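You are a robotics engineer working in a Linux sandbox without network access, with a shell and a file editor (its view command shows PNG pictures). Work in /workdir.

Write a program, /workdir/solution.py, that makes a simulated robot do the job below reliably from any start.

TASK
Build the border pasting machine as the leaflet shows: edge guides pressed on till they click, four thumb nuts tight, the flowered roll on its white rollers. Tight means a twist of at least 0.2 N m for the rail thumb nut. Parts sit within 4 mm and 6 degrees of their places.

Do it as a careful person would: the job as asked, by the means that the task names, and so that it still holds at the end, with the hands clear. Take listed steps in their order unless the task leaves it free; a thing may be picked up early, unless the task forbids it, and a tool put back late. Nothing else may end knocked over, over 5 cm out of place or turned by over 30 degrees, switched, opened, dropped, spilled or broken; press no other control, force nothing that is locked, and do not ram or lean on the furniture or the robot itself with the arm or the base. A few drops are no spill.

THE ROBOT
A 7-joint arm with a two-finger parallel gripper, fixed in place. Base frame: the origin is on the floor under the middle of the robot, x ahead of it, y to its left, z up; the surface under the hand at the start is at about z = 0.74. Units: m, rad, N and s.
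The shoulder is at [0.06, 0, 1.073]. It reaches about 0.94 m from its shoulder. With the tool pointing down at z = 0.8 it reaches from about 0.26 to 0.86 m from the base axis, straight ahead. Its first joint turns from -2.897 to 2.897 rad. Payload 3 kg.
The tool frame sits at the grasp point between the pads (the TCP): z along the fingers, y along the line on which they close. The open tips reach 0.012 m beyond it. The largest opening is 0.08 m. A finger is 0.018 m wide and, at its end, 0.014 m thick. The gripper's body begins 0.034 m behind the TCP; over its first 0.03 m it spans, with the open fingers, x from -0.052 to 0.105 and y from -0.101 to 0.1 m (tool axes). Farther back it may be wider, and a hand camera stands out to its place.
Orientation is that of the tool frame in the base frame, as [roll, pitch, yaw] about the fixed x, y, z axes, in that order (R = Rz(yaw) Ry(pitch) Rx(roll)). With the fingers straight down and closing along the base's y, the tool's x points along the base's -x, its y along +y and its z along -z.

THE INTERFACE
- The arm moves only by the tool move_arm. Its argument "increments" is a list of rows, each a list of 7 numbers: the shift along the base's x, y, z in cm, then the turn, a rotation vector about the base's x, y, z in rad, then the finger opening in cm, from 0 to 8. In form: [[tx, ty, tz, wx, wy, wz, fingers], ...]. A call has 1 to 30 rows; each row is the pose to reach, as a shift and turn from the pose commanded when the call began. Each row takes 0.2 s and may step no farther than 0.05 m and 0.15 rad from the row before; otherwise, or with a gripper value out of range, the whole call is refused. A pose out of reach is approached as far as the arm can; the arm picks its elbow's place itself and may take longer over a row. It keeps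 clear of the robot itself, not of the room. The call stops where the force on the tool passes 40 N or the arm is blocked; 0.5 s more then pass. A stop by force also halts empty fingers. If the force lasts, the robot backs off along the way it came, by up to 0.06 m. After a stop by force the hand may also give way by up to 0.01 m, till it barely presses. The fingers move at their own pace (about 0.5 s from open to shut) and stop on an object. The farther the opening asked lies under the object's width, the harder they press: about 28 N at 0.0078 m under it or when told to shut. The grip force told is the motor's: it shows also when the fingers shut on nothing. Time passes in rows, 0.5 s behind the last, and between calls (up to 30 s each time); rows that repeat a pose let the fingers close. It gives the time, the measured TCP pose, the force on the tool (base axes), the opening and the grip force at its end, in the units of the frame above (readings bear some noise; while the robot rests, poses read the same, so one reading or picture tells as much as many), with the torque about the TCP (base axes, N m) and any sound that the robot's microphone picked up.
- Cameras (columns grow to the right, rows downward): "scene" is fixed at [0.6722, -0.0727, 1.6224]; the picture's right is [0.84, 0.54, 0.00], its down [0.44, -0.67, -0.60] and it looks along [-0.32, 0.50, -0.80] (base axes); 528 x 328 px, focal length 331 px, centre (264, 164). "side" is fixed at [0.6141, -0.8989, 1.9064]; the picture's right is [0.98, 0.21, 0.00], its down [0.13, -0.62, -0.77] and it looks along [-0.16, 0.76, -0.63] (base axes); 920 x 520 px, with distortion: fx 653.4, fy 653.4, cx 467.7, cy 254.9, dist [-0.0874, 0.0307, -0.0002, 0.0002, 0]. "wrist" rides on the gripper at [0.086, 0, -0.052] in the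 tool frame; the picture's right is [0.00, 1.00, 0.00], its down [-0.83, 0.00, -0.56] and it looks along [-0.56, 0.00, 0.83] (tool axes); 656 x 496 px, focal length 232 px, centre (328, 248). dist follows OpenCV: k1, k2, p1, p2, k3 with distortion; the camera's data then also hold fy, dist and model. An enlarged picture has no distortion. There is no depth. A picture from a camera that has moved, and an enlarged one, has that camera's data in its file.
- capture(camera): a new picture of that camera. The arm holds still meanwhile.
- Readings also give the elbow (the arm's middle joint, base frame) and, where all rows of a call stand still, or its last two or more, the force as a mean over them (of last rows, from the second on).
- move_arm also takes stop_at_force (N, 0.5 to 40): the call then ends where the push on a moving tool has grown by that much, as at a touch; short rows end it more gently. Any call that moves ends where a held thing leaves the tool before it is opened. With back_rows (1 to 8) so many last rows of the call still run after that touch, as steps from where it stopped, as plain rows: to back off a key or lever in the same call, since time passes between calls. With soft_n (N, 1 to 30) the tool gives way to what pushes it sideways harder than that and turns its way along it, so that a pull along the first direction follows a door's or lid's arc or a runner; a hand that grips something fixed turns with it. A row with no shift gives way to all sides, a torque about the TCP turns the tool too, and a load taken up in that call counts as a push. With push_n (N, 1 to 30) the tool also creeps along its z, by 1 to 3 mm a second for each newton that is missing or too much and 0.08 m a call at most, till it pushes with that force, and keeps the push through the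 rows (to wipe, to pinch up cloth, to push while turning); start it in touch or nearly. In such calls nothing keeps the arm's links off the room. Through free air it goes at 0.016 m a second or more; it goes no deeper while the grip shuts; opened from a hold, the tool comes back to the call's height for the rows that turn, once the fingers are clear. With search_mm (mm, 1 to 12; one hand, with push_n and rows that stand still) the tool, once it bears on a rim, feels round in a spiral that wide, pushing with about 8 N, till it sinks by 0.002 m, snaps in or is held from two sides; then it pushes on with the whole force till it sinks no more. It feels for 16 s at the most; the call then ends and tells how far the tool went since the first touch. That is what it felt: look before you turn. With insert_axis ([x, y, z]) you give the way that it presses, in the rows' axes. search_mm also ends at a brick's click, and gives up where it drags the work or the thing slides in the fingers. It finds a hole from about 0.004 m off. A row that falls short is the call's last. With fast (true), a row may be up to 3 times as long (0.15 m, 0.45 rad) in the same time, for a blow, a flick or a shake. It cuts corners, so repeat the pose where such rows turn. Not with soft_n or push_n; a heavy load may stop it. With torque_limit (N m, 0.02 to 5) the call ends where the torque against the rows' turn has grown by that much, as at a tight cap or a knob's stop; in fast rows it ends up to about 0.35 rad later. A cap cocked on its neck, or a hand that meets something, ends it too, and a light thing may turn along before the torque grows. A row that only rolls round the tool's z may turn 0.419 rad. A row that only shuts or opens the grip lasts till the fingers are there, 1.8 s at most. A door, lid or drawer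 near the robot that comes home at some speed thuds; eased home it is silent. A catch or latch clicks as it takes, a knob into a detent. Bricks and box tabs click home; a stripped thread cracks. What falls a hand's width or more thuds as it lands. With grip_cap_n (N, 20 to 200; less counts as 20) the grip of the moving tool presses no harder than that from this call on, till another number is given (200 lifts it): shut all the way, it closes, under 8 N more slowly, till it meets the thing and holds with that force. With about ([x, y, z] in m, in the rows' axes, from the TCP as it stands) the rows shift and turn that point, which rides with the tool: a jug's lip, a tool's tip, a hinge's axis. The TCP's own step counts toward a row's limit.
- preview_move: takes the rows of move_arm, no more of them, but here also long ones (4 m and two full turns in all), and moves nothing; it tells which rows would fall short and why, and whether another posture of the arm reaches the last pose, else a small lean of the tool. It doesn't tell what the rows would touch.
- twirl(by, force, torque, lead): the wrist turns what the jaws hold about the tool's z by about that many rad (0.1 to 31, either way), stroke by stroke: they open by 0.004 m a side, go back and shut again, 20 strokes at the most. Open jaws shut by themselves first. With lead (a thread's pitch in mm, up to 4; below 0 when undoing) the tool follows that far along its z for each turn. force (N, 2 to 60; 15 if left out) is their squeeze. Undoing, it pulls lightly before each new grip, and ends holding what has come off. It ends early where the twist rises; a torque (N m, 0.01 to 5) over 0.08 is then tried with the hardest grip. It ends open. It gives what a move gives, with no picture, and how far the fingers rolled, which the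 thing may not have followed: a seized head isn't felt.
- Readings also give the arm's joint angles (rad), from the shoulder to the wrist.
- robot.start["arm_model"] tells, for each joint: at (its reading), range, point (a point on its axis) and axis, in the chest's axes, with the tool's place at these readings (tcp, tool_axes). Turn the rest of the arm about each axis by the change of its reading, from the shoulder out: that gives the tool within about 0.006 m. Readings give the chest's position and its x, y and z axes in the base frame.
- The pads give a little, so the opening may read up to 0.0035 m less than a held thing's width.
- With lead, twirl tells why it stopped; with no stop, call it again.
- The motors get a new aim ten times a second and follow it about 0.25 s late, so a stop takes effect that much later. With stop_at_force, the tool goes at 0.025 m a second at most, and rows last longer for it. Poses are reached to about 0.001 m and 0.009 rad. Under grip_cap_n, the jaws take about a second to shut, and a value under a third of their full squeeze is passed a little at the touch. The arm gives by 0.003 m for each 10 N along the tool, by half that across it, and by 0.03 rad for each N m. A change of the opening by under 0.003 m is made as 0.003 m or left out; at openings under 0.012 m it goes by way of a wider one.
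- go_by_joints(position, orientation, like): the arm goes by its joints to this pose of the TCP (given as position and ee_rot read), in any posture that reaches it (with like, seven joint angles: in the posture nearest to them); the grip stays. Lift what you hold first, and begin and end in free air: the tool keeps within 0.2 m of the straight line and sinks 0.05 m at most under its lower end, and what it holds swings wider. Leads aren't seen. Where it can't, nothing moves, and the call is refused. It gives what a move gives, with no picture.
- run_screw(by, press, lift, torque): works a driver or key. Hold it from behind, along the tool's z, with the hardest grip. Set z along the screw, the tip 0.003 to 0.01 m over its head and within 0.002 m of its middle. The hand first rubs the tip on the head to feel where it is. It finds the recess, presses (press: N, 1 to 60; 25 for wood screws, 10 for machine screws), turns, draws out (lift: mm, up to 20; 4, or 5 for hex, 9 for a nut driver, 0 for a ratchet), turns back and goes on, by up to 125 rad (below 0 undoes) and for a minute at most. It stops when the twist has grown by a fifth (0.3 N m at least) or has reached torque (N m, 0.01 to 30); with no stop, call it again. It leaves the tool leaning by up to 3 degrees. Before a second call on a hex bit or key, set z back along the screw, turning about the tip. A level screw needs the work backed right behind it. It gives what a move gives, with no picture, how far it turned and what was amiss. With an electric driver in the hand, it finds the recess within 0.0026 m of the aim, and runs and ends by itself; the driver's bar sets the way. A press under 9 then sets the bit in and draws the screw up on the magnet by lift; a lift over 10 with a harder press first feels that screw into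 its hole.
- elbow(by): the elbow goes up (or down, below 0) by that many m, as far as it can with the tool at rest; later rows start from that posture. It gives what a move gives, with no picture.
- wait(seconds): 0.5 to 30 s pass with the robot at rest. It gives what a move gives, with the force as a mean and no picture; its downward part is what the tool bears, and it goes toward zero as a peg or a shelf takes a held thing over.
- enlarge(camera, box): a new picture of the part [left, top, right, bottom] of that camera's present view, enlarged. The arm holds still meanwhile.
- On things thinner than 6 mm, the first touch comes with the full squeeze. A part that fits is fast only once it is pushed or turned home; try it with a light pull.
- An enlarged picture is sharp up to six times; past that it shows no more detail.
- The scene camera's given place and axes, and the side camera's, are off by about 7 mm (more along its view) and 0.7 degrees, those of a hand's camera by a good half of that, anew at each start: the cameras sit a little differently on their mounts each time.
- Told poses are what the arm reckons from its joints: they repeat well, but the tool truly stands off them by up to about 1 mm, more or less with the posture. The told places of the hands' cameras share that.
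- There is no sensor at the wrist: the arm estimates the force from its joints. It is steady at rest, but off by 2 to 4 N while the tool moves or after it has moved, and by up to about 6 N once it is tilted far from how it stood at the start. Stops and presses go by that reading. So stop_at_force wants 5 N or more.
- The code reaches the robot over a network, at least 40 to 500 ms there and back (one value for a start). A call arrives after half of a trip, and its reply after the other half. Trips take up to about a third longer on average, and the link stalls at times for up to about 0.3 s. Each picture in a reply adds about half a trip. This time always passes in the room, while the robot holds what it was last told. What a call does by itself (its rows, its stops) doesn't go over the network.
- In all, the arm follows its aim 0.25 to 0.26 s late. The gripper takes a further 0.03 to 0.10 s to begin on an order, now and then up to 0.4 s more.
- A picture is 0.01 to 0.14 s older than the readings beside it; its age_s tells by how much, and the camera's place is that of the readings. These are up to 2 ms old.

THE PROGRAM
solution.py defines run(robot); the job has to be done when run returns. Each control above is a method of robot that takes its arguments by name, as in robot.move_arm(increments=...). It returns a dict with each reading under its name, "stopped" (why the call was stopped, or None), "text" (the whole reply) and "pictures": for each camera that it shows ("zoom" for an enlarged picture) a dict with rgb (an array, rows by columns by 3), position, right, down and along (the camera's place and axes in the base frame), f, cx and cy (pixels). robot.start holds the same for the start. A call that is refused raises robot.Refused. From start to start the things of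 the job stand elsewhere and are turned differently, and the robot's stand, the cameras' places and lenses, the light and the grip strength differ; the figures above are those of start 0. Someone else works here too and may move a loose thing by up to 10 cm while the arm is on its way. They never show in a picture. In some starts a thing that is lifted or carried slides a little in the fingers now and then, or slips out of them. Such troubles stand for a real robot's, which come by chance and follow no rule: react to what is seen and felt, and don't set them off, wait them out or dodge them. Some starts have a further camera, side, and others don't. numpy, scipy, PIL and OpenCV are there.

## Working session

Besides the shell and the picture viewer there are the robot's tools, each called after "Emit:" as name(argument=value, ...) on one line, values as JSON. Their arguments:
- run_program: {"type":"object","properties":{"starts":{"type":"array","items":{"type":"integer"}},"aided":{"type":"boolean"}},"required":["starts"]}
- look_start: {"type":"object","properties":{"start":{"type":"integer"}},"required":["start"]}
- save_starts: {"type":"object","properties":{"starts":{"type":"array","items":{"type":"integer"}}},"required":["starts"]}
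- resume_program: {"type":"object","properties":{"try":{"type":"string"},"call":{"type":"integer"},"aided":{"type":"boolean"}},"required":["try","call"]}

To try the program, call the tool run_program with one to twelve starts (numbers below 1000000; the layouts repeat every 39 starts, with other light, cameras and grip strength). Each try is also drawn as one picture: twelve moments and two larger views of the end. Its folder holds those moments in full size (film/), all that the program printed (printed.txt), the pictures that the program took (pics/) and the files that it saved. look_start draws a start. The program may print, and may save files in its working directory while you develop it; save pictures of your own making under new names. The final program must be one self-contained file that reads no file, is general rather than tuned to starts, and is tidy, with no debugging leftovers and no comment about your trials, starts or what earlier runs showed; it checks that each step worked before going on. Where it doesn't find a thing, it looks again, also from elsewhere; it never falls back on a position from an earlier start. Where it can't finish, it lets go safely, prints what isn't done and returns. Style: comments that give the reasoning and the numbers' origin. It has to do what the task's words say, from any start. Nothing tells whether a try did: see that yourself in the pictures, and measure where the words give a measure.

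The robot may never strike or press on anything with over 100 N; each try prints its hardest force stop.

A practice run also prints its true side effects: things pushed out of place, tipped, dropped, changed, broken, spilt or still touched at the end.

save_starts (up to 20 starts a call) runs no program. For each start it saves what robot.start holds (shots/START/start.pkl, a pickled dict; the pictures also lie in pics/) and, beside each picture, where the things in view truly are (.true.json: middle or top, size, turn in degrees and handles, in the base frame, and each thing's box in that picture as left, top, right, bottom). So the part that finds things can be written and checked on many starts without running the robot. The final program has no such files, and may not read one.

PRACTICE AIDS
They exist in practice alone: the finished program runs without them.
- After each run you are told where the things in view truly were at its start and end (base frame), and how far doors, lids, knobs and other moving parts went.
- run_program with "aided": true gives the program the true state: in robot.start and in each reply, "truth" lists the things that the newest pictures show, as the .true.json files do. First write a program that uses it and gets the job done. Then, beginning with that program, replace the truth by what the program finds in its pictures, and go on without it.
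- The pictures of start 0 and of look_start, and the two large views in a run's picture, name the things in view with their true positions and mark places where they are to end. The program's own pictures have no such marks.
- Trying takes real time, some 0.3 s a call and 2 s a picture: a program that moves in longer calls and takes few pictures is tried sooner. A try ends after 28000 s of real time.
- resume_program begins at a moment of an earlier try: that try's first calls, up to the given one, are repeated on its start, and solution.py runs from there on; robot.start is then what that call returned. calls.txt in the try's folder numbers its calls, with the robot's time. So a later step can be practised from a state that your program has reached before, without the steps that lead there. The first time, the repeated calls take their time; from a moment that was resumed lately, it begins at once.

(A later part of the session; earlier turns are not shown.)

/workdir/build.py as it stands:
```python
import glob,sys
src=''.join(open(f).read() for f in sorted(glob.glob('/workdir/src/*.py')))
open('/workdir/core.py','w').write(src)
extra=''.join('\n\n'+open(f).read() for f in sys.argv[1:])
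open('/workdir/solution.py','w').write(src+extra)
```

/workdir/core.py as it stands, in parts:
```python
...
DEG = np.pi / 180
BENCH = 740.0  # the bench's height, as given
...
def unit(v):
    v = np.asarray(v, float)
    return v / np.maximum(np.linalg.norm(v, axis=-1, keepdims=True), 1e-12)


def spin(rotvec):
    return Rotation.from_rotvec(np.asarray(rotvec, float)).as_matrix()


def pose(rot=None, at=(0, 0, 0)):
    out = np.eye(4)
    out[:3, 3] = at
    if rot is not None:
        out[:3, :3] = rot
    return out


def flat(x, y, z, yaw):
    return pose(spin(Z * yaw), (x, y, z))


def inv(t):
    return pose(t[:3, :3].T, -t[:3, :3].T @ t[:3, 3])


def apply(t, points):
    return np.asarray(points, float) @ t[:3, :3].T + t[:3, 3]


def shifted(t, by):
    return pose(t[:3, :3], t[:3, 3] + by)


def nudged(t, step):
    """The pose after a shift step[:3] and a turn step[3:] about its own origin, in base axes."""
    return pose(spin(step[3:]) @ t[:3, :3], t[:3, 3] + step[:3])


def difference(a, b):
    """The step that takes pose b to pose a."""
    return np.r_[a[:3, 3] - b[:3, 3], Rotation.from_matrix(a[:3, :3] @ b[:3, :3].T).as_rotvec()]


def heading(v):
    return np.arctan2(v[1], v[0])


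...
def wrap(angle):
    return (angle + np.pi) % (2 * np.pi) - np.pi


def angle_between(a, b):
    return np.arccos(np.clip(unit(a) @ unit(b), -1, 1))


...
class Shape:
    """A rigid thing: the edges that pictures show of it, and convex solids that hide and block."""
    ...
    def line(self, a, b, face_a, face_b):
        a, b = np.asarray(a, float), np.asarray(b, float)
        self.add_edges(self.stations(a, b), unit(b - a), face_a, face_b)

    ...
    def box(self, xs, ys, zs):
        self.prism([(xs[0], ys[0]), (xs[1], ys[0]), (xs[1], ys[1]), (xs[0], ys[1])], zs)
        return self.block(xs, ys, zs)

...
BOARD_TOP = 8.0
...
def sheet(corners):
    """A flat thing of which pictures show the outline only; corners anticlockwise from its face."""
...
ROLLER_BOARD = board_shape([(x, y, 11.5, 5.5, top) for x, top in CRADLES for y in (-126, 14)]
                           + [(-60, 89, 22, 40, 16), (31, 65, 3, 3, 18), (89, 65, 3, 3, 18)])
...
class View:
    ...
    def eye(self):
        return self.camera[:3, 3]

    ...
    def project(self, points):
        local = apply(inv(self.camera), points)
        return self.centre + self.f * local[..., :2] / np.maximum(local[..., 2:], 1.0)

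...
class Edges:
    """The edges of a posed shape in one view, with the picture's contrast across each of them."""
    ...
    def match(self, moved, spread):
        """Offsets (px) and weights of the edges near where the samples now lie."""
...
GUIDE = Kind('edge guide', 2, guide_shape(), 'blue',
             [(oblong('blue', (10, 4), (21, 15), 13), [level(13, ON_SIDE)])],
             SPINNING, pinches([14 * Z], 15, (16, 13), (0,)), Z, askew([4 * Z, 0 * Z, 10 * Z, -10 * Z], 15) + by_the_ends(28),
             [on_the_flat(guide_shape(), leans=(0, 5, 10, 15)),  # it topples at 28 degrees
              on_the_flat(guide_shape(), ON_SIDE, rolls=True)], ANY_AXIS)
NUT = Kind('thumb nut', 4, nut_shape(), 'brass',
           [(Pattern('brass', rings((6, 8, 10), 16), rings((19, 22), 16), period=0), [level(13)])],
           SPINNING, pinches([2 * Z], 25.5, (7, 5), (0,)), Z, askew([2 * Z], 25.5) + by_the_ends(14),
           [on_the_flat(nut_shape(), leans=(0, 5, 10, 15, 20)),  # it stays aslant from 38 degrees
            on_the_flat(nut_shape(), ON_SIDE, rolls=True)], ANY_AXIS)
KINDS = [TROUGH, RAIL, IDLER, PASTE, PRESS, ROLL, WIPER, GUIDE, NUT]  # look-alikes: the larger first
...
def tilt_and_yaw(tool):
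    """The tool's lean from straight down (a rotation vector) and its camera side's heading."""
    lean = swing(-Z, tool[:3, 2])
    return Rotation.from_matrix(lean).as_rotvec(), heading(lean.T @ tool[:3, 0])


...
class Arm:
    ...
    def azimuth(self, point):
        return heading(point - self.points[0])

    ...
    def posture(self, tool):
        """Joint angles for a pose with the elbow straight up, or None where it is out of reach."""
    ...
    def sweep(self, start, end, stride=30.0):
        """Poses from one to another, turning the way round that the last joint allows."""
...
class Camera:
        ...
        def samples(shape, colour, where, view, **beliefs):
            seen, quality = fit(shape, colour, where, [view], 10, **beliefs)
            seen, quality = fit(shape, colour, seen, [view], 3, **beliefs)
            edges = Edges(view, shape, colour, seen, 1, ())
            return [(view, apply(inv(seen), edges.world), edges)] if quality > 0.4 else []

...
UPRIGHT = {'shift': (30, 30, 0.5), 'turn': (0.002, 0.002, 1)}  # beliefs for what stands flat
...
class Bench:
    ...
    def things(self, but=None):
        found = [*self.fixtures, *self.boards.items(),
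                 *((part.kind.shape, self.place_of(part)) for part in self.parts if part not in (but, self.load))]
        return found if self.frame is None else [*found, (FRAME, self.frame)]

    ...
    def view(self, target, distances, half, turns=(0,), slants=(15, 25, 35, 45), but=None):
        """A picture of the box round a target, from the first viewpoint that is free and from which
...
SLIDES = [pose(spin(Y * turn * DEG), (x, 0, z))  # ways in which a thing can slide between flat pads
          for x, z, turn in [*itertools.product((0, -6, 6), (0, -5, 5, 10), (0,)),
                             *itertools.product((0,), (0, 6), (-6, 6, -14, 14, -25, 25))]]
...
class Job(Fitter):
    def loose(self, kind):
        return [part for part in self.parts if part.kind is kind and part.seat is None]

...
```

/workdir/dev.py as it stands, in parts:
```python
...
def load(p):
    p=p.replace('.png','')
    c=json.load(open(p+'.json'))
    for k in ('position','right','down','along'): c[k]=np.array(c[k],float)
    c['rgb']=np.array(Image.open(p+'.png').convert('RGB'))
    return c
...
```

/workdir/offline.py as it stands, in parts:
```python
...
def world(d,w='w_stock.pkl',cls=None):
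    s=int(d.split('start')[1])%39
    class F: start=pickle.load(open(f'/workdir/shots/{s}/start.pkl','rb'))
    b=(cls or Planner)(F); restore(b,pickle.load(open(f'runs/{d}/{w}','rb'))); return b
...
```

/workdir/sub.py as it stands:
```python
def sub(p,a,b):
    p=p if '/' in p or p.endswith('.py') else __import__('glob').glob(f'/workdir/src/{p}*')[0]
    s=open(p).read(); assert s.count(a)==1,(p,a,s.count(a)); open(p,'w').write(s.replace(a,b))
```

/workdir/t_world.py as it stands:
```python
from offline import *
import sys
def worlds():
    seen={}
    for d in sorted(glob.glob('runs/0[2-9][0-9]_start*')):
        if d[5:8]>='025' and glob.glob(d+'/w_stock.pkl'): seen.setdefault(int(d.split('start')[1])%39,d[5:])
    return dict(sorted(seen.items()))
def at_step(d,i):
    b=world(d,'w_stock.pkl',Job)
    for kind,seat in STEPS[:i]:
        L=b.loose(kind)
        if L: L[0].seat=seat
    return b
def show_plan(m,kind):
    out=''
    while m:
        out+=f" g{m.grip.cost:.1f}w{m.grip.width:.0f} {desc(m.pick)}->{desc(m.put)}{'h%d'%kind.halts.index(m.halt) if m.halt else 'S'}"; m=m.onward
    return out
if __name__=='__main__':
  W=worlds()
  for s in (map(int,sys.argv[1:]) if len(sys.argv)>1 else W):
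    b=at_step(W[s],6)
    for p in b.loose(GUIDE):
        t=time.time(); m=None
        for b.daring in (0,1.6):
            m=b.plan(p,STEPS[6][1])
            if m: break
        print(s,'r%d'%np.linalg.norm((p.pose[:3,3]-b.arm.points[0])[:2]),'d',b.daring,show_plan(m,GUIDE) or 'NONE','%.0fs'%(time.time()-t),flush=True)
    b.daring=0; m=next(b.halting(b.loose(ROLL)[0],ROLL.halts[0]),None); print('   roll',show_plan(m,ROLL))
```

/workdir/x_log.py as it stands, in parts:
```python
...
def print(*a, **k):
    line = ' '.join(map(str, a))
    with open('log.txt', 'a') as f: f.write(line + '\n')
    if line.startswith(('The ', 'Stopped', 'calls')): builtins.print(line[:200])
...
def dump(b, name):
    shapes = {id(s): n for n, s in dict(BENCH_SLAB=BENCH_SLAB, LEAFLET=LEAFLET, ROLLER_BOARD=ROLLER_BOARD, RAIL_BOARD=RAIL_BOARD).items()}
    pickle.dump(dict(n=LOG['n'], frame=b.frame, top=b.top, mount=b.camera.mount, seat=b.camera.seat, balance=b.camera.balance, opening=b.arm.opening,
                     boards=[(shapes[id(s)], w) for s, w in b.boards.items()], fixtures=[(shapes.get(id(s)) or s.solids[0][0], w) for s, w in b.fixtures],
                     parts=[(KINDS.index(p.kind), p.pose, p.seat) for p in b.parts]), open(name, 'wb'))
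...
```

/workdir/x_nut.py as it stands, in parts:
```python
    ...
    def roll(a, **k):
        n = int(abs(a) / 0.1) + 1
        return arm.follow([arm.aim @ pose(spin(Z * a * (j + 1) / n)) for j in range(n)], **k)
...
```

View /workdir/v/m.png

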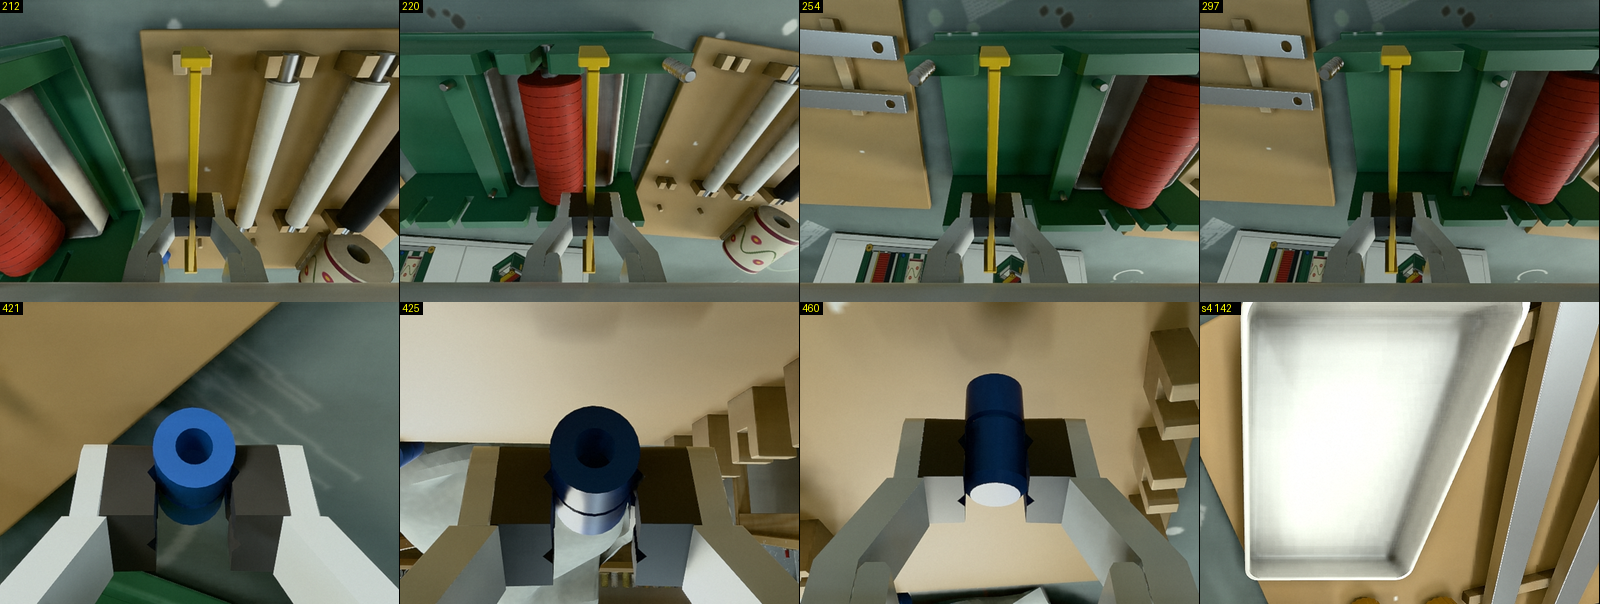

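```bash
cd /workdir; python - <<'E'
from sub import sub
sub('20',"""        self.world, pixels, along = world[keep], pixels[keep], unit(along[keep])
""","""        self.world, pixels, along = world[keep], pixels[keep], unit(along[keep])
        self.samples = np.stack([points, tangents, outward])[:, keep]
""")
sub('20',"""        tangents, outward = tangents @ where[:3, :3].T, outward @ where[:3, :3].T
        pixels = view.project(world)
        along = (view.project(world + 0.1 * tangents) - pixels) * 10
""","""        pixels = view.project(world)
        along = (view.project(apply(where, points + 0.1 * tangents)) - pixels) * 10
""")
sub('20',"side = (pull * outward[keep]).sum(1)","side = (pull @ where[:3, :3] * outward[keep]).sum(1)")
sub('20',"""def fit(shape,""",'''class Imprint(Shape):
    """The clear edges of a posed shape, just where one picture shows them. Later pictures from
    the same side are compared with it, free of the errors of the model and of the camera's mount."""

    def __init__(self, view, shape, colour, where):
        super().__init__(spacing=np.inf)  # its samples are thinned out already
        edges = Edges(view, shape, colour, where, 1.0, ())
        offset, weight, width = edges.match(np.zeros(edges.count), 0.35)
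        edges.samples[0] += edges.pull @ where[:3, :3] * (offset / edges.scale ** 2)[:, None]
        self.samples = edges.samples[:, (weight > 0.6) & (np.abs(offset) < width)]

    def outline(self, eye):
        return self.samples


def fit(shape,''')
E
python build.py; cat > t_grip.py <<'E'
from t_world import *
import re
def pairs(d):
    L=open(f'runs/{d}/log.txt').read().splitlines(); cur=None; out=[]
    for l in L:
        m=re.match(r'([a-z ]+) g[\d.]+ ',l)
        if m: cur=[m[1]]; out.append(cur)
        m=re.match(r'   grip pic(\d+)',l)
        if m and len(cur)<3: cur.append(int(m[1]))
    return [c for c in out if len(c)==3]
if __name__=='__main__':
  D=[]
  for d in sys.argv[1:]:
    R=Run(d)
    for name,a,c in pairs(d):
        k=[k for k in KINDS if k.name==name][0]; v=R(a); v.screens=v.screens; w=R.tools[a][2]*1000
        G=[g for g in k.grips+k.turning_grips if g.width-4.5<w<g.width+2.5]
        q0=[fit(k.shape,k.colour,v.tool@inv(g.tool),[v],1.5,shift=.7,turn=.01,slack=.01)[1] for g in G]
        g=G[int(np.argmax(q0))]; D.append((d,name,a,c,g.tool,max(q0)))
  pickle.dump(D,open(f'v/grips_{sys.argv[1]}.pkl','wb')); print(len(D),np.round(sorted(x[-1] for x in D),2))
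E
(python t_grip.py 025_start6 025_start7 025_start9 & python t_grip.py 025_start5 025_start4 025_start1; wait)
```

```text
35 [0.75 0.76 0.77 0.78 0.8  0.81 0.82 0.83 0.83 0.83 0.83 0.83 0.84 0.84
 0.84 0.85 0.85 0.85 0.85 0.86 0.86 0.86 0.86 0.86 0.86 0.86 0.86 0.87
 0.88 0.89 0.89 0.89 0.9  0.93 0.93]
49 [0.77 0.78 0.8  0.81 0.81 0.81 0.82 0.82 0.83 0.83 0.83 0.84 0.84 0.84
 0.84 0.84 0.84 0.85 0.85 0.86 0.86 0.86 0.86 0.87 0.87 0.87 0.88 0.88
 0.88 0.88 0.88 0.88 0.88 0.88 0.88 0.88 0.88 0.89 0.89 0.9  0.91 0.91
 0.91 0.91 0.92 0.92 0.92 0.93 0.93]
```

```bash
cd /workdir; cat > t_grip2.py <<'E'
from t_world import *
D=pickle.load(open(f'v/grips_{sys.argv[1]}.pkl','rb')); Rs={}
def find(imp,k,v,was):
    B={'shift':(2,0.3,2),'turn':(0.02,0.05,0.02),'axes':v.tool[:3,:3],'slack':0.01}
    F=[fit(imp,k.colour,v.tool@s@was,[v],3,**B) for s in SLIDES]
    def score(f):
        d=difference(inv(v.tool)@f[0],was); return f[1]-0.005*np.linalg.norm(d[:3])-0.002*np.linalg.norm(d[3:])/DEG
    return max(F,key=score)
for d,name,a,c,gt,_ in D:
    R=Rs.setdefault(d,None) or Run(d); Rs[d]=R; k=[k for k in KINDS if k.name==name][0]; v,u=R(a),R(c)
    w,q=fit(k.shape,k.colour,v.tool@inv(gt),[v],3,shift=(1,.3,1),turn=(.02,.02,.02),axes=v.tool[:3,:3],slack=.01)
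    was=inv(v.tool)@w; imp=Imprint(v,k.shape,k.colour,w); out=''
    for true in (np.eye(4),pose(spin(Y*4*DEG),(3,0,4)),pose(spin(-Y*10*DEG),(0,0,2))):
        w2,q2=find(imp,k,u,inv(true)@was); e=difference(inv(u.tool)@w2,was)
        out+=' | %.2f %4.1f %4.1f %4.1f'%(q2,e[0],e[2],e[4]/DEG)
    print(d[-2:],name[-6:].rjust(6),a,'n%3d'%imp.samples.shape[1],out,flush=True)
E
(python t_grip2.py 025_start6 > a.txt & python t_grip2.py 025_start5 > b.txt; wait); cat a.txt b.txt | awk '{m=0; for(i=1;i<=NF;i++) if($i=="|"){ if($(i+1)<0.7||($(i+2))^2>1||($(i+3))^2>1||($(i+4))^2>4) m=1 } if(m) print; else ok++} END{print ok, "fine"}'
```

```text
t6  wiper 212 n154  | 0.85  1.3 -8.9 -0.8 | 0.83  0.9 -6.4  3.7 | 0.88  1.1 -7.7 -0.7
t6  wiper 254 n157  | 0.91 -0.3  2.8  0.7 | 0.90 -0.3  2.7  0.5 | 0.89 -0.2  2.1  0.4
t6  wiper 266 n146  | 0.90  0.0  0.3  0.3 | 0.90 -0.0  0.5  0.3 | 0.87  0.0 -0.3  4.4
t6  wiper 297 n153  | 0.93 -1.5  1.1 -6.0 | 0.92 -1.0 -1.9 -6.5 | 0.93 -1.4  0.8 -5.9
t6  guide 496 n148  | 0.81 -0.0  1.2  2.4 | 0.81 -0.1  1.3  2.4 | 0.81 -0.1  1.3  2.4
t6   rail 605 n167  | 0.89  0.0 -0.3  0.1 | 0.89  0.0 -1.3 -0.3 | 0.89  0.0  0.9  0.7
t6   rail 635 n170  | 0.92  0.0 -1.6 -0.6 | 0.92  0.0 -1.7 -0.7 | 0.91  0.1  2.4  1.3
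t6 mb nut 873 n130  | 0.86  0.7  2.5  0.1 | 0.86  0.3  2.7 -0.1 | 0.86  0.7  2.5  0.1
t6 d roll 929 n233  | 0.83 -0.0  1.6 -0.0 | 0.83 -0.0  1.5 -0.1 | 0.83 -0.0  1.6 -0.1
t7  wiper 209 n122  | 0.90  0.1 -0.4  0.2 | 0.87  0.5 -4.1 -0.6 | 0.90  0.1 -0.4  0.2
t9 trough 149 n125  | 0.80  0.5  7.2  5.0 | 0.59 -6.6  0.4 -7.5 | 0.80  0.7  7.0  5.0
t5  guide 335 n182  | 0.91  0.3 -0.1  0.0 | 0.90  0.4 -0.2 -4.0 | 0.90  0.8 -0.5  8.2
t5  guide 408 n189  | 0.91 -0.0  0.1  0.0 | 0.91  0.1 -0.0 -3.8 | 0.91  0.4 -0.3 12.5
t5   rail 521 n180  | 0.94 -0.0 -0.7 -0.2 | 0.94 -0.1 -1.2 -0.5 | 0.94 -0.0 -0.7 -0.2
t4 d roll 793 n225  | 0.89  0.2  1.7  0.2 | 0.88  0.2  1.7  0.2 | 0.88  0.2  1.7  0.2
t1 roller 180 n261  | 0.90  0.0  1.6 -0.1 | 0.90  0.0  1.6 -0.1 | 0.90  0.0  1.6 -0.1
t1  wiper 210 n147  | 0.90  0.6  2.8  3.1 | 0.90  0.6  2.8  3.1 | 0.90  0.6  2.8  3.1
t1  guide 352 n170  | 0.82  0.7  2.0  2.7 | 0.82  0.4  2.2  2.6 | 0.82  0.5  2.1  2.6
t1  guide 428 n213  | 0.91 -0.0  0.0  0.1 | 0.93 -0.0  0.0 -4.1 | 0.92  0.3 -0.2  8.7
t1   rail 538 n184  | 0.89  0.1  2.2  2.4 | 0.89  0.1  2.2  2.4 | 0.89  0.1  2.2  2.4
64 fine
```

```bash
cd /workdir; grep -n -B7 -A6 "held up" runs/025_start1/log.txt | cut -c1-190; grep -n -B4 -A1 "held up" runs/025_start5/log.txt | cut -c1-190; ls runs/025_start1; head -c 600 runs/025_start5/calls.txt
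```

```text
117-   #435 move_arm rows=7 {'fast': True} t=823 z=766.1 F=[0.6, -10.6, 1.9] w=58.5 q3=0.59  
118-   #437 move_arm rows=5 {} t=826 z=768.9 F=[-0.1, -0.3, -0.1] w=20.4 q3=0.61 stopped in row 3: the force on the tool passed its limit at 56 N (the readings are from af 
119-   grip pic441 q=0.79 d=[1.0, 0.1, -0.3] r=[0.0, -0.7, 1.5] w=13.7
120-   grip pic445 q=0.77 d=[0.4, -0.0, -0.2] r=[0.0, 0.3, 0.1] w=13.7
121-edge guide: the edge guide has slid too far in the fingers
122-edge guide g0.0 [0.0 x4 y74 o6] [0.3 x-2 y-1 o23] halt1 daring 0.0 call 446 10s at [380.0, 537.0, 756.0]
123-   grip pic449 q=0.75 d=[-0.0, 0.0, 0.0] r=[-0.0, 0.0, -0.0] w=13.7
124:edge guide: the arm was held up on its way (None)
125-edge guide g0.0 [0.0 x24 y59 o6] [0.3 x-2 y-1 o23] halt1 daring 0.0 call 451 4s at [380.0, 537.0, 756.0]
126-   grip pic454 q=0.77 d=[0.2, -0.0, -0.1] r=[-0.0, 0.1, -0.0] w=13.7
127-   grip pic458 q=0.85 d=[-0.5, 0.0, 0.3] r=[-0.0, -0.2, -0.0] w=13.7
128-   lowered [-0.7, 0.3, 0.1] F [0.4, 1.0, 1.0]
129-   #462 move_arm rows=3 {'fast': True} t=871 z=755.9 F=[-0.2, 0.4, -0.1] w=57.7 q3=0.72  
130-   grip pic468 q=0.87 d=[-0.2, -0.0, 0.5] r=[0.1, -0.8, 0.2] w=13.7
112-   grip pic412 q=0.91 d=[-0.0, -0.0, 0.0] r=[0.1, 0.0, -0.0] w=27.4
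113-   lowered [-0.1, 0.1, 0.3] F [0.4, 1.6, 0.7]
114-   #416 move_arm rows=7 {'fast': True} t=950 z=763.7 F=[0.5, 0.3, 0.8] w=57.6 q3=0.43  
115-   grip pic422 q=0.85 d=[0.1, -0.4, -0.4] r=[-0.2, -0.4, -0.5] w=13.7
116:edge guide: the arm was held up on its way (None)
117-edge guide g0.0 [0.0 x-28 y43 o6] [0.1 x1 y56 o23] halt0 daring 0.0 call 426 1s at [151.0, 558.0, 756.0]
log.txt
pics
printed.txt
solution.py
tools.pkl
w_1.pkl
w_10.pkl
w_11.pkl
w_2.pkl
w_3.pkl
w_4.pkl
w_5.pkl
w_6.pkl
w_7.pkl
w_8.pkl
w_9.pkl
w_stock.pkl
1 5.1 s move_arm
2 6.5 s wait
3 6.9 s enlarge
4 10.7 s move_arm
5 12.1 s wait
6 12.5 s enlarge
7 16.6 s move_arm
8 18.0 s wait
9 18.4 s enlarge
10 22.1 s move_arm
11 23.5 s wait
12 23.9 s enlarge
13 27.8 s move_arm
14 29.2 s wait
15 29.6 s enlarge
16 33.6 s move_arm
17 35.0 s wait
18 35.4 s enlarge
19 39.3 s move_arm
20 40.7 s wait
21 41.1 s enlarge
22 44.8 s move_arm
23 46.2 s wait
24 46.5 s enlarge
25 50.6 s move_arm
26 52.0 s wait
27 52.4 s enlarge
28 60.2 s move_arm
29 61.6 s wait
30 62.0 s enlarge
31 67.5 s move_arm
32 68.9 s wait
33 69.2 s enlarge
34 74.8 s move_arm
35 76.2 s wait
36 76.
```

```bash
cd /workdir; sed -n 104,116p runs/025_start1/log.txt | cut -c1-170; sed -n 131,150p runs/025_start1/log.txt | cut -c1-170; sed -n 108,111p runs/025_start5/log.txt | cut -c1-170; grep -n -A3 "^== step [678]" runs/025_start7/log.txt | head -0; grep -n "search\|snap\|limit" runs/025_start[1-7]/log.txt | cut -c15-150
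```

```text
   lowered [-0.4, 0.3, 1.7] F [-0.8, -0.6, 4.4]
   #397 move_arm rows=3 {} t=760 z=811.2 F=[-1.3, -1.6, 0.4] w=14.4 q3=0.20 stopped in row 3: the force on the tool passed its limit at 40 N (the readings are from af 
   #402 move_arm rows=9 {'stop_at_force': 7.0} t=769 z=829.9 F=[-0.5, -1.1, 0.8] w=0.0 q3=0.21 stopped in row 9: the force on the tool changed by as much as was asked; th
   #408 move_arm rows=3 {} t=776 z=828.5 F=[-4.6, -5.1, 20.0] w=0.0 q3=0.21  ['heard: snap']
   fit fit_frame green pic416 n=2 q=0.82 d=[-0.1, -0.2, 0.0] r=[-0.1, -0.2, -0.1]
   fit check_seat blue pic416 n=2 q=0.76 d=[-0.0, -0.1, 0.6] r=[0.0, 0.0, -0.0]
== step 7 edge guide from call 416
edge guide g5.8 [3.2 x0 y-10 o33] [0.0 x0 y20 o36] halt1 daring 0.0 call 416 3s at [263.0, 780.0, 748.0]
   fit check_part blue pic419 n=1 q=0.92 d=[-0.7, -0.6, 0.0] r=[0.3, 0.1, 0.4]
   fit check_part blue pic422 n=2 q=0.89 d=[-0.9, -0.4, -0.1] r=[0.2, 0.1, 0.7]
   grip pic428 q=0.88 d=[-0.0, -0.3, -0.8] r=[2.2, 0.1, -2.7] w=27.4
   grip pic431 q=0.89 d=[-0.0, 0.0, 0.0] r=[-0.0, 0.1, -0.1] w=27.4
   lowered [0.3, 0.3, 0.8] F [1.2, -0.5, 2.0]
   grip pic472 q=0.90 d=[0.1, 0.0, -0.1] r=[-0.1, -0.1, -0.2] w=13.7
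   lowered [-0.6, 0.0, 0.1] F [1.1, -0.7, 0.0]
   #480 elbow rows=0 {'by': 0.3} t=903 z=861.0 F=[0.3, -0.3, -0.5] w=23.7 q3=0.15  
   fit recognise blue pic483 n=2 q=0.85 d=[-0.0, -0.0, 0.0] r=[-0.1, 0.0, 17.2]
edge guide g0.0 [0.0 x0 y0 o27] [0.9 x0 y0 o23] seat daring 0.0 call 483 0s at [309.0, 570.0, 762.0]
   fit check_part blue pic486 n=1 q=0.87 d=[0.4, 1.9, -0.3] r=[4.5, 1.2, -0.0]
   fit check_part blue pic489 n=2 q=0.82 d=[0.3, 0.8, 0.3] r=[0.9, 0.1, -0.1]
   grip pic495 q=0.81 d=[-0.4, 0.1, -0.7] r=[0.2, -0.1, -0.0] w=14.1
   fit fit_frame green pic498 n=1 q=0.24 d=[-0.7, 3.5, -0.0] r=[-0.0, -0.0, -1.5]
edge guide: the frame is not where it was
edge guide g0.0 [0.0 x0 y7 o6] [1.3 x0 y0 o20] seat daring 0.0 call 502 0s at [310.0, 571.0, 762.0]
   grip pic505 q=0.90 d=[0.0, -0.0, 0.0] r=[-0.0, -0.0, 0.0] w=14.1
   fit fit_frame green pic508 n=1 q=0.86 d=[0.4, -1.2, 0.1] r=[-0.0, -0.1, 0.0]
   grip pic510 q=0.88 d=[0.1, 0.0, -0.0] r=[-0.0, 0.2, -0.0] w=14.1
   lowered [0.1, 0.0, 1.7] F [0.1, 0.1, 2.7]
   #517 move_arm rows=3 {} t=966 z=810.9 F=[-4.2, -3.0, 14.0] w=14.1 q3=-0.21  ['heard: snap']
   fit fit_frame green pic526 n=2 q=0.86 d=[0.7, -0.4, -0.0] r=[-0.1, -0.1, -0.0]
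   fit check_seat blue pic526 n=2 q=0.83 d=[-0.3, -0.4, 1.3] r=[0.1, -0.3, 0.0]
== step 8 rail from call 526
rail g0.0 [0.2 x0 y0 o28] [0.8 x0 y0 o24] seat daring 0.0 call 526 0s at [750.0, 230.0, 760.0]
edge guide g1.7 [2.5 x-1 y-10 o36] [0.0 x0 y0 o36] halt1 daring 0.0 call 396 8s at [307.0, 665.0, 755.0]
   fit check_part blue pic399 n=1 q=0.94 d=[-0.5, 0.2, 0.4] r=[0.5, -0.3, 0.3]
   fit check_part blue pic402 n=2 q=0.92 d=[-0.5, 0.2, 0.3] r=[0.2, -0.1, 0.3]
   grip pic408 q=0.91 d=[0.0, -0.1, 0.3] r=[0.2, -0.0, -0.3] w=27.4
1/log.txt:105:   #397 move_arm rows=3 {} t=760 z=811.2 F=[-1.3, -1.6, 0.4] w=14.4 q3=0.20 stopped in row 3: the force on the tool passed
1/log.txt:107:   #408 move_arm rows=3 {} t=776 z=828.5 F=[-4.6, -5.1, 20.0] w=0.0 q3=0.21  ['heard: snap']
1/log.txt:118:   #437 move_arm rows=5 {} t=826 z=768.9 F=[-0.1, -0.3, -0.1] w=20.4 q3=0.61 stopped in row 3: the force on the tool passe
1/log.txt:146:   #517 move_arm rows=3 {} t=966 z=810.9 F=[-4.2, -3.0, 14.0] w=14.1 q3=-0.21  ['heard: snap']
2/log.txt:100:   #373 move_arm rows=3 {} t=729 z=811.2 F=[-4.6, -7.8, 18.5] w=14.1 q3=0.16  ['heard: snap']
3/log.txt:107:   #398 move_arm rows=3 {} t=817 z=810.7 F=[-3.1, -7.5, 17.4] w=14.0 q3=-0.07  ['heard: snap']
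4/log.txt:117:   #407 move_arm rows=3 {} t=847 z=811.8 F=[-3.9, -7.3, 18.2] w=14.0 q3=0.51  ['heard: snap']
4/log.txt:141:   #480 move_arm rows=3 {} t=982 z=811.4 F=[-3.8, -7.3, 20.9] w=14.0 q3=0.74  ['heard: snap']
5/log.txt:104:   #387 move_arm rows=3 {} t=886 z=811.6 F=[-4.1, -6.4, 18.1] w=14.0 q3=-0.13  ['heard: snap']
5/log.txt:132:   #470 move_arm rows=3 {} t=1070 z=811.5 F=[-0.6, -4.7, 12.7] w=13.7 q3=-0.17  ['heard: snap']
6/log.txt:138:   #475 move_arm rows=3 {} t=873 z=811.5 F=[-3.4, -7.4, 24.3] w=13.9 q3=0.39  ['heard: snap']
6/log.txt:161:   #549 move_arm rows=3 {} t=1000 z=811.5 F=[-5.2, -5.9, 24.1] w=13.9 q3=0.09  ['heard: snap']
7/log.txt:102:   #371 move_arm rows=24 {'stop_at_force': 7.0} t=839 z=827.3 F=[-0.5, -0.3, 1.0] w=14.0 q3=0.25 stopped in row 15: the fo
7/log.txt:103:   #372 move_arm rows=3 {'push_n': 8, 'search_mm': 3, 'insert_axis': [0, 0, -1]} t=846 z=813.9 F=[-0.6, -0.2, 2.4] w=14.0 
7/log.txt:105:   #377 move_arm rows=3 {} t=853 z=812.4 F=[-6.0, -7.9, 20.3] w=14.0 q3=0.25  ['heard: snap']
```

```bash
cd /workdir; cat > t_a.py <<'E'
from t_world import *
for d,a,c in (('025_start5',422,None),('025_start1',449,None)):
    R=Run(d); b=world(d,'w_7.pkl',Job); ns=[n for n in sorted(R.files) if n>=a][:3]; T=[R(n).tool for n in ns]; print(ns,[t[:3,3].round().tolist() for t in T])
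    b.arm.joints=b.arm.posture(T[0]); print('mid',r1(b.arm.posture(T[1]),2) if b.arm.posture(T[1]) is not None else None)
    h=max(T[0][2,3],T[2][2,3])+20
    for t in b.arm.sweep(shifted(T[0],Z*(h-T[0][2,3])),shifted(T[2],Z*(h-T[2][2,3])),25)[::2]:
        j=b.arm.posture(t); print('  ',round(angle_between(t[:3,2],-Z)/DEG),None if j is None else r1(j,2))
print(b.arm.limits.round(2))
E
python t_a.py
```

```text
[422, 429, 434] [[156.0, 563.0, 776.0], [154.0, 552.0, 881.0], [146.0, 562.0, 783.0]]
mid [1.39, 0.28, 0.0, 2.31, 2.3, 0.45, -0.05]
   20 [1.36, 0.62, 0.0, 1.88, 0.23, 0.95, -2.73]
   19 [1.38, 0.62, 0.0, 1.86, 0.11, 0.97, -2.45]
   19 [1.41, 0.64, 0.0, 1.84, -0.01, 1.01, -2.18]
   22 [1.43, 0.65, 0.0, 1.81, -0.11, 1.05, -1.92]
   26 [1.46, 0.67, 0.0, 1.77, -0.21, 1.12, -1.67]
   30 [1.49, 0.7, 0.0, 1.73, -0.29, 1.19, -1.43]
   36 [1.52, 0.74, 0.0, 1.68, -0.37, 1.27, -1.2]
   41 [1.55, 0.77, 0.0, 1.63, -0.44, 1.35, -0.98]
   47 [1.58, 0.82, 0.0, 1.58, -0.5, 1.44, -0.77]
   52 [1.61, 0.87, 0.0, 1.52, -0.56, 1.53, -0.57]
[449, 454, 458] [[302.0, 561.0, 796.0], [334.0, 528.0, 846.0], [541.0, 305.0, 771.0]]
mid NoneTraceback (most recent call last):
  File "/workdir/t_a.py", line 6, in <module>
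    for t in b.arm.sweep(shifted(T[0],Z*(h-T[0][2,3])),shifted(T[2],Z*(h-T[2][2,3])),25)[::2]:
             ~~~~~~~~~~~^^^^^^^^^^^^^^^^^^^^^^^^^^^^^^^^^^^^^^^^^^^^^^^^^^^^^^^^^^^^^^^^
  File "/workdir/core.py", line 985, in sweep
    turn = wrap(self.azimuth(end[:3, 3]) - self.azimuth(start[:3, 3])) - (joints[6] - self.joints[6])
                                                                                      ~~~~~~~~~~~^^^
TypeError: 'NoneType' object is not subscriptable
```

```bash
cd /workdir; cp -r src src_bak5; python - <<'E'
from sub import sub
# ---- kit: boards by their outline
sub('15','''    shape = sheet([(130 * x, 140 * y, BOARD_TOP) for x, y in [(1, 1), (-1, 1), (-1, -1), (1, -1)]])
    for x, y, half_x, half_y, top in [(0, 0, 130, 140, BOARD_TOP), *rests]:
''','''    shape = Shape(1.5, keen=False).box((-130, 130), (-140, 140), (0, BOARD_TOP))
    for x, y, half_x, half_y, top in rests:
''')
# ---- arm
sub('30','''        self.limits[0, 3] = 0.62  # short of the stretched elbow, where the arm can't be steered
''','''        # Short of a stretched elbow and a straight or flipped wrist, where the arm can't be steered.
        self.limits[0, 3], self.limits[:, 4], self.limits[0, 5] = 0.62, (-1.4, 1.4), 0.3
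''')
sub('30','''    def sweep(self, start, end, stride=30.0):
        """Poses from one to another, turning the way round that the last joint allows."""
        (tilt_a, yaw_a), (tilt_b, yaw_b) = tilt_and_yaw(start), tilt_and_yaw(end)
        joints = self.posture(end)
        turn = wrap(self.azimuth(end[:3, 3]) - self.azimuth(start[:3, 3])) - (joints[6] - self.joints[6])
''','''    def sweep(self, start, end, roll, stride):
        """Poses from one to another, turning the way round that the last joint allows; it has to
        roll by about so much."""
        (tilt_a, yaw_a), (tilt_b, yaw_b) = tilt_and_yaw(start), tilt_and_yaw(end)
        turn = wrap(self.azimuth(end[:3, 3]) - self.azimuth(start[:3, 3])) - roll
''')
sub('40','''            if arm.posture(ends[1]) is None:
                continue
            way = arm.sweep(*ends, stride=25)
''','''            joints = arm.posture(ends[1])
            if joints is None:
                continue
            way = arm.sweep(*ends, joints[6] - arm.joints[6], 25)
''')
E
python build.py; cat > t_a.py <<'E'
from t_world import *
W=worlds()
for s in W:
    R=Run(W[s]); ns=sorted(R.files); b=world(W[s],'w_stock.pkl',Job); V=[R(n) for n in ns[:13]]; out=''
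    for board,w in b.boards.items():
        others=[t for t in b.things()[1:] if t[0] not in b.boards]
        w=flat(*w[:2,3],BENCH,heading(w[:3,0]))
        w2,q=fit(board,'tan',nudged(w,np.r_[4,-4,0,0,0,.01]),V,8,others=others,**UPRIGHT); out+=f' q{q:.2f} {r1(difference(w2,w)[:3])} {difference(w2,w)[5]/DEG:.1f}'
    print(s,out)
for d,ns in (('025_start9',(91,94)),('025_start9',(354,357)),('025_start2',(91,94)),('025_start3',(103,106))):
    R=Run(d); b=world(d,'w_stock.pkl',Job); V=[R(n) for n in ns]; w=b.boards[ROLLER_BOARD]; w=flat(*w[:2,3],BENCH,heading(w[:3,0]))
    others=[t for t in b.things()[1:] if t[0] not in b.boards]
    w2,q=fit(ROLLER_BOARD,'tan',w,V,7,shift=(3,3,.1),turn=(.001,.001,.01),others=others,slack=.15)
    g=min(b.loose(GUIDE),key=lambda p:np.linalg.norm(p.pose[:3,3]-V[1].eye)).pose[:3,3]
    print(d,ns,round(q,2),r1((apply(w2@inv(w),g)-g)@w[:3,:3]))
E
python t_a.py
```

```text
1  q0.95 [-0.9, 1.4, -1.0] -0.0 q0.94 [1.6, -1.3, -0.4] 0.0
2  q0.95 [0.0, 0.4, -0.8] 0.1 q0.96 [1.5, -1.6, -0.7] -0.0
3  q0.95 [-1.7, 2.2, -1.2] 0.0 q0.95 [2.1, -1.7, -0.9] 0.0
4  q0.97 [-0.7, 1.1, -1.1] -0.0 q0.97 [1.6, -1.1, -0.7] -0.0
5  q0.97 [-0.8, 1.0, -1.2] -0.0 q0.95 [1.1, -1.2, -0.9] -0.0
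6  q0.95 [-0.9, 2.0, -0.8] 0.0 q0.95 [1.7, -1.1, -1.5] -0.0
7  q0.96 [-0.8, 1.6, -0.2] -0.0 q0.96 [1.5, -1.1, -0.5] -0.0
9  q0.96 [-1.7, 1.9, -0.8] 0.0 q0.96 [1.1, -0.8, -0.6] -0.0
10  q0.96 [-0.4, 1.0, -0.7] -0.0 q0.95 [1.2, -0.6, -0.3] -0.0
14  q0.95 [-0.9, 1.4, -0.3] -0.0 q0.95 [1.8, -1.5, 0.1] 0.0
17  q0.94 [-1.6, 1.5, -0.9] -0.0 q0.95 [1.5, -1.6, -0.4] 0.0
21  q0.96 [-0.8, 1.0, -0.8] -0.0 q0.95 [1.3, -0.8, -0.7] -0.0
34  q0.95 [-0.5, 1.1, -1.1] -0.0 q0.95 [1.4, -1.4, -0.6] -0.0
35  q0.94 [-0.4, 1.2, -0.8] 0.0 q0.96 [1.1, -0.7, -0.6] -0.0
025_start9 (91, 94) 0.92 [-0.1, -0.1, 0.0]Traceback (most recent call last):
  File "/workdir/t_a.py", line 11, in <module>
    R=Run(d); b=world(d,'w_stock.pkl',Job); V=[R(n) for n in ns]; w=b.boards[ROLLER_BOARD]; w=flat(*w[:2,3],BENCH,heading(w[:3,0]))
                                               ~^^^
  File "/workdir/runview.py", line 15, in __call__
    st=s.st; v=View(dev.load(s.files[n]),st['balance']); p,r,w=s.tools[n]
                             ~~~~~~~^^^
KeyError: 354
```

```bash
cd /workdir; cat > t_a.py <<'E'
from t_world import *
W=worlds()
old=sheet([(130 * x, 140 * y, BOARD_TOP) for x, y in [(1, 1), (-1, 1), (-1, -1), (1, -1)]])
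def sheet2(c):
    s=Shape(1.5); c=np.array(c,float)
    for a,b in zip(c,np.roll(c,-1,0)): s.line(a,b,Z,0.01*unit(np.cross(b-a,Z))-Z)
    return s
old=sheet2([(130 * x, 140 * y, BOARD_TOP) for x, y in [(1, 1), (-1, 1), (-1, -1), (1, -1)]])
keen=Shape(1.5).box((-130,130),(-140,140),(0,8))
M=[old,ROLLER_BOARD,keen]; E=[]
for s in W:
    R=Run(W[s]); ns=[n for n in sorted(R.files) if 45<n<140]; b=world(W[s],'w_stock.pkl',Job); V={n:R(n) for n in ns}
    others=[t for t in b.things()[1:] if t[0] not in b.boards]
    for p in b.loose(GUIDE)+b.loose(NUT):
        g=p.pose[:3,3]; vs=[v for v in V.values() if v.f>700 and np.linalg.norm(v.project(g)-v.size/2)<60]
        for board,w in b.boards.items():
            w=flat(*w[:2,3],BENCH,heading(w[:3,0])); l=np.abs(apply(inv(w),g)[:2])-(130,140); ax=l.argmax()
            if abs(l.max())<22 and len(vs)>=2:
                out=np.sign(apply(inv(w),g)[ax]); row=[]
                for m in M:
                  for off in (-4,4):
                    w2,q=fit(m,'tan',shifted(w,off*w[:3,ax]),vs[:2],7,shift=(3,3,.1),turn=(.001,.001,.01),others=others,slack=.15)
                    row+=[q,out*(apply(w2@inv(w),g)-g)@w[:3,ax]]
                E.append(row)
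E=np.array(E); print(len(E))
for i in range(3):
    q=np.r_[E[:,4*i],E[:,4*i+2]]; e=np.r_[E[:,4*i+1],E[:,4*i+3]]; print(np.percentile(q,[0,10,50]).round(2),np.percentile(e[q>.5],[0,5,25,50,75,95,100]).round(1))
E
python t_a.py
```

```text
37
[0.47 0.58 0.87] [-1.6 -1.3 -0.4  1.9  3.5  4.9  5.3]
[0.84 0.89 0.91] [-2.1 -1.6 -1.1 -0.1  0.4  1.2  3.4]
[0.63 0.7  0.85] [-2.1 -1.6 -1.1 -0.1  0.4  1.2  4. ]
```

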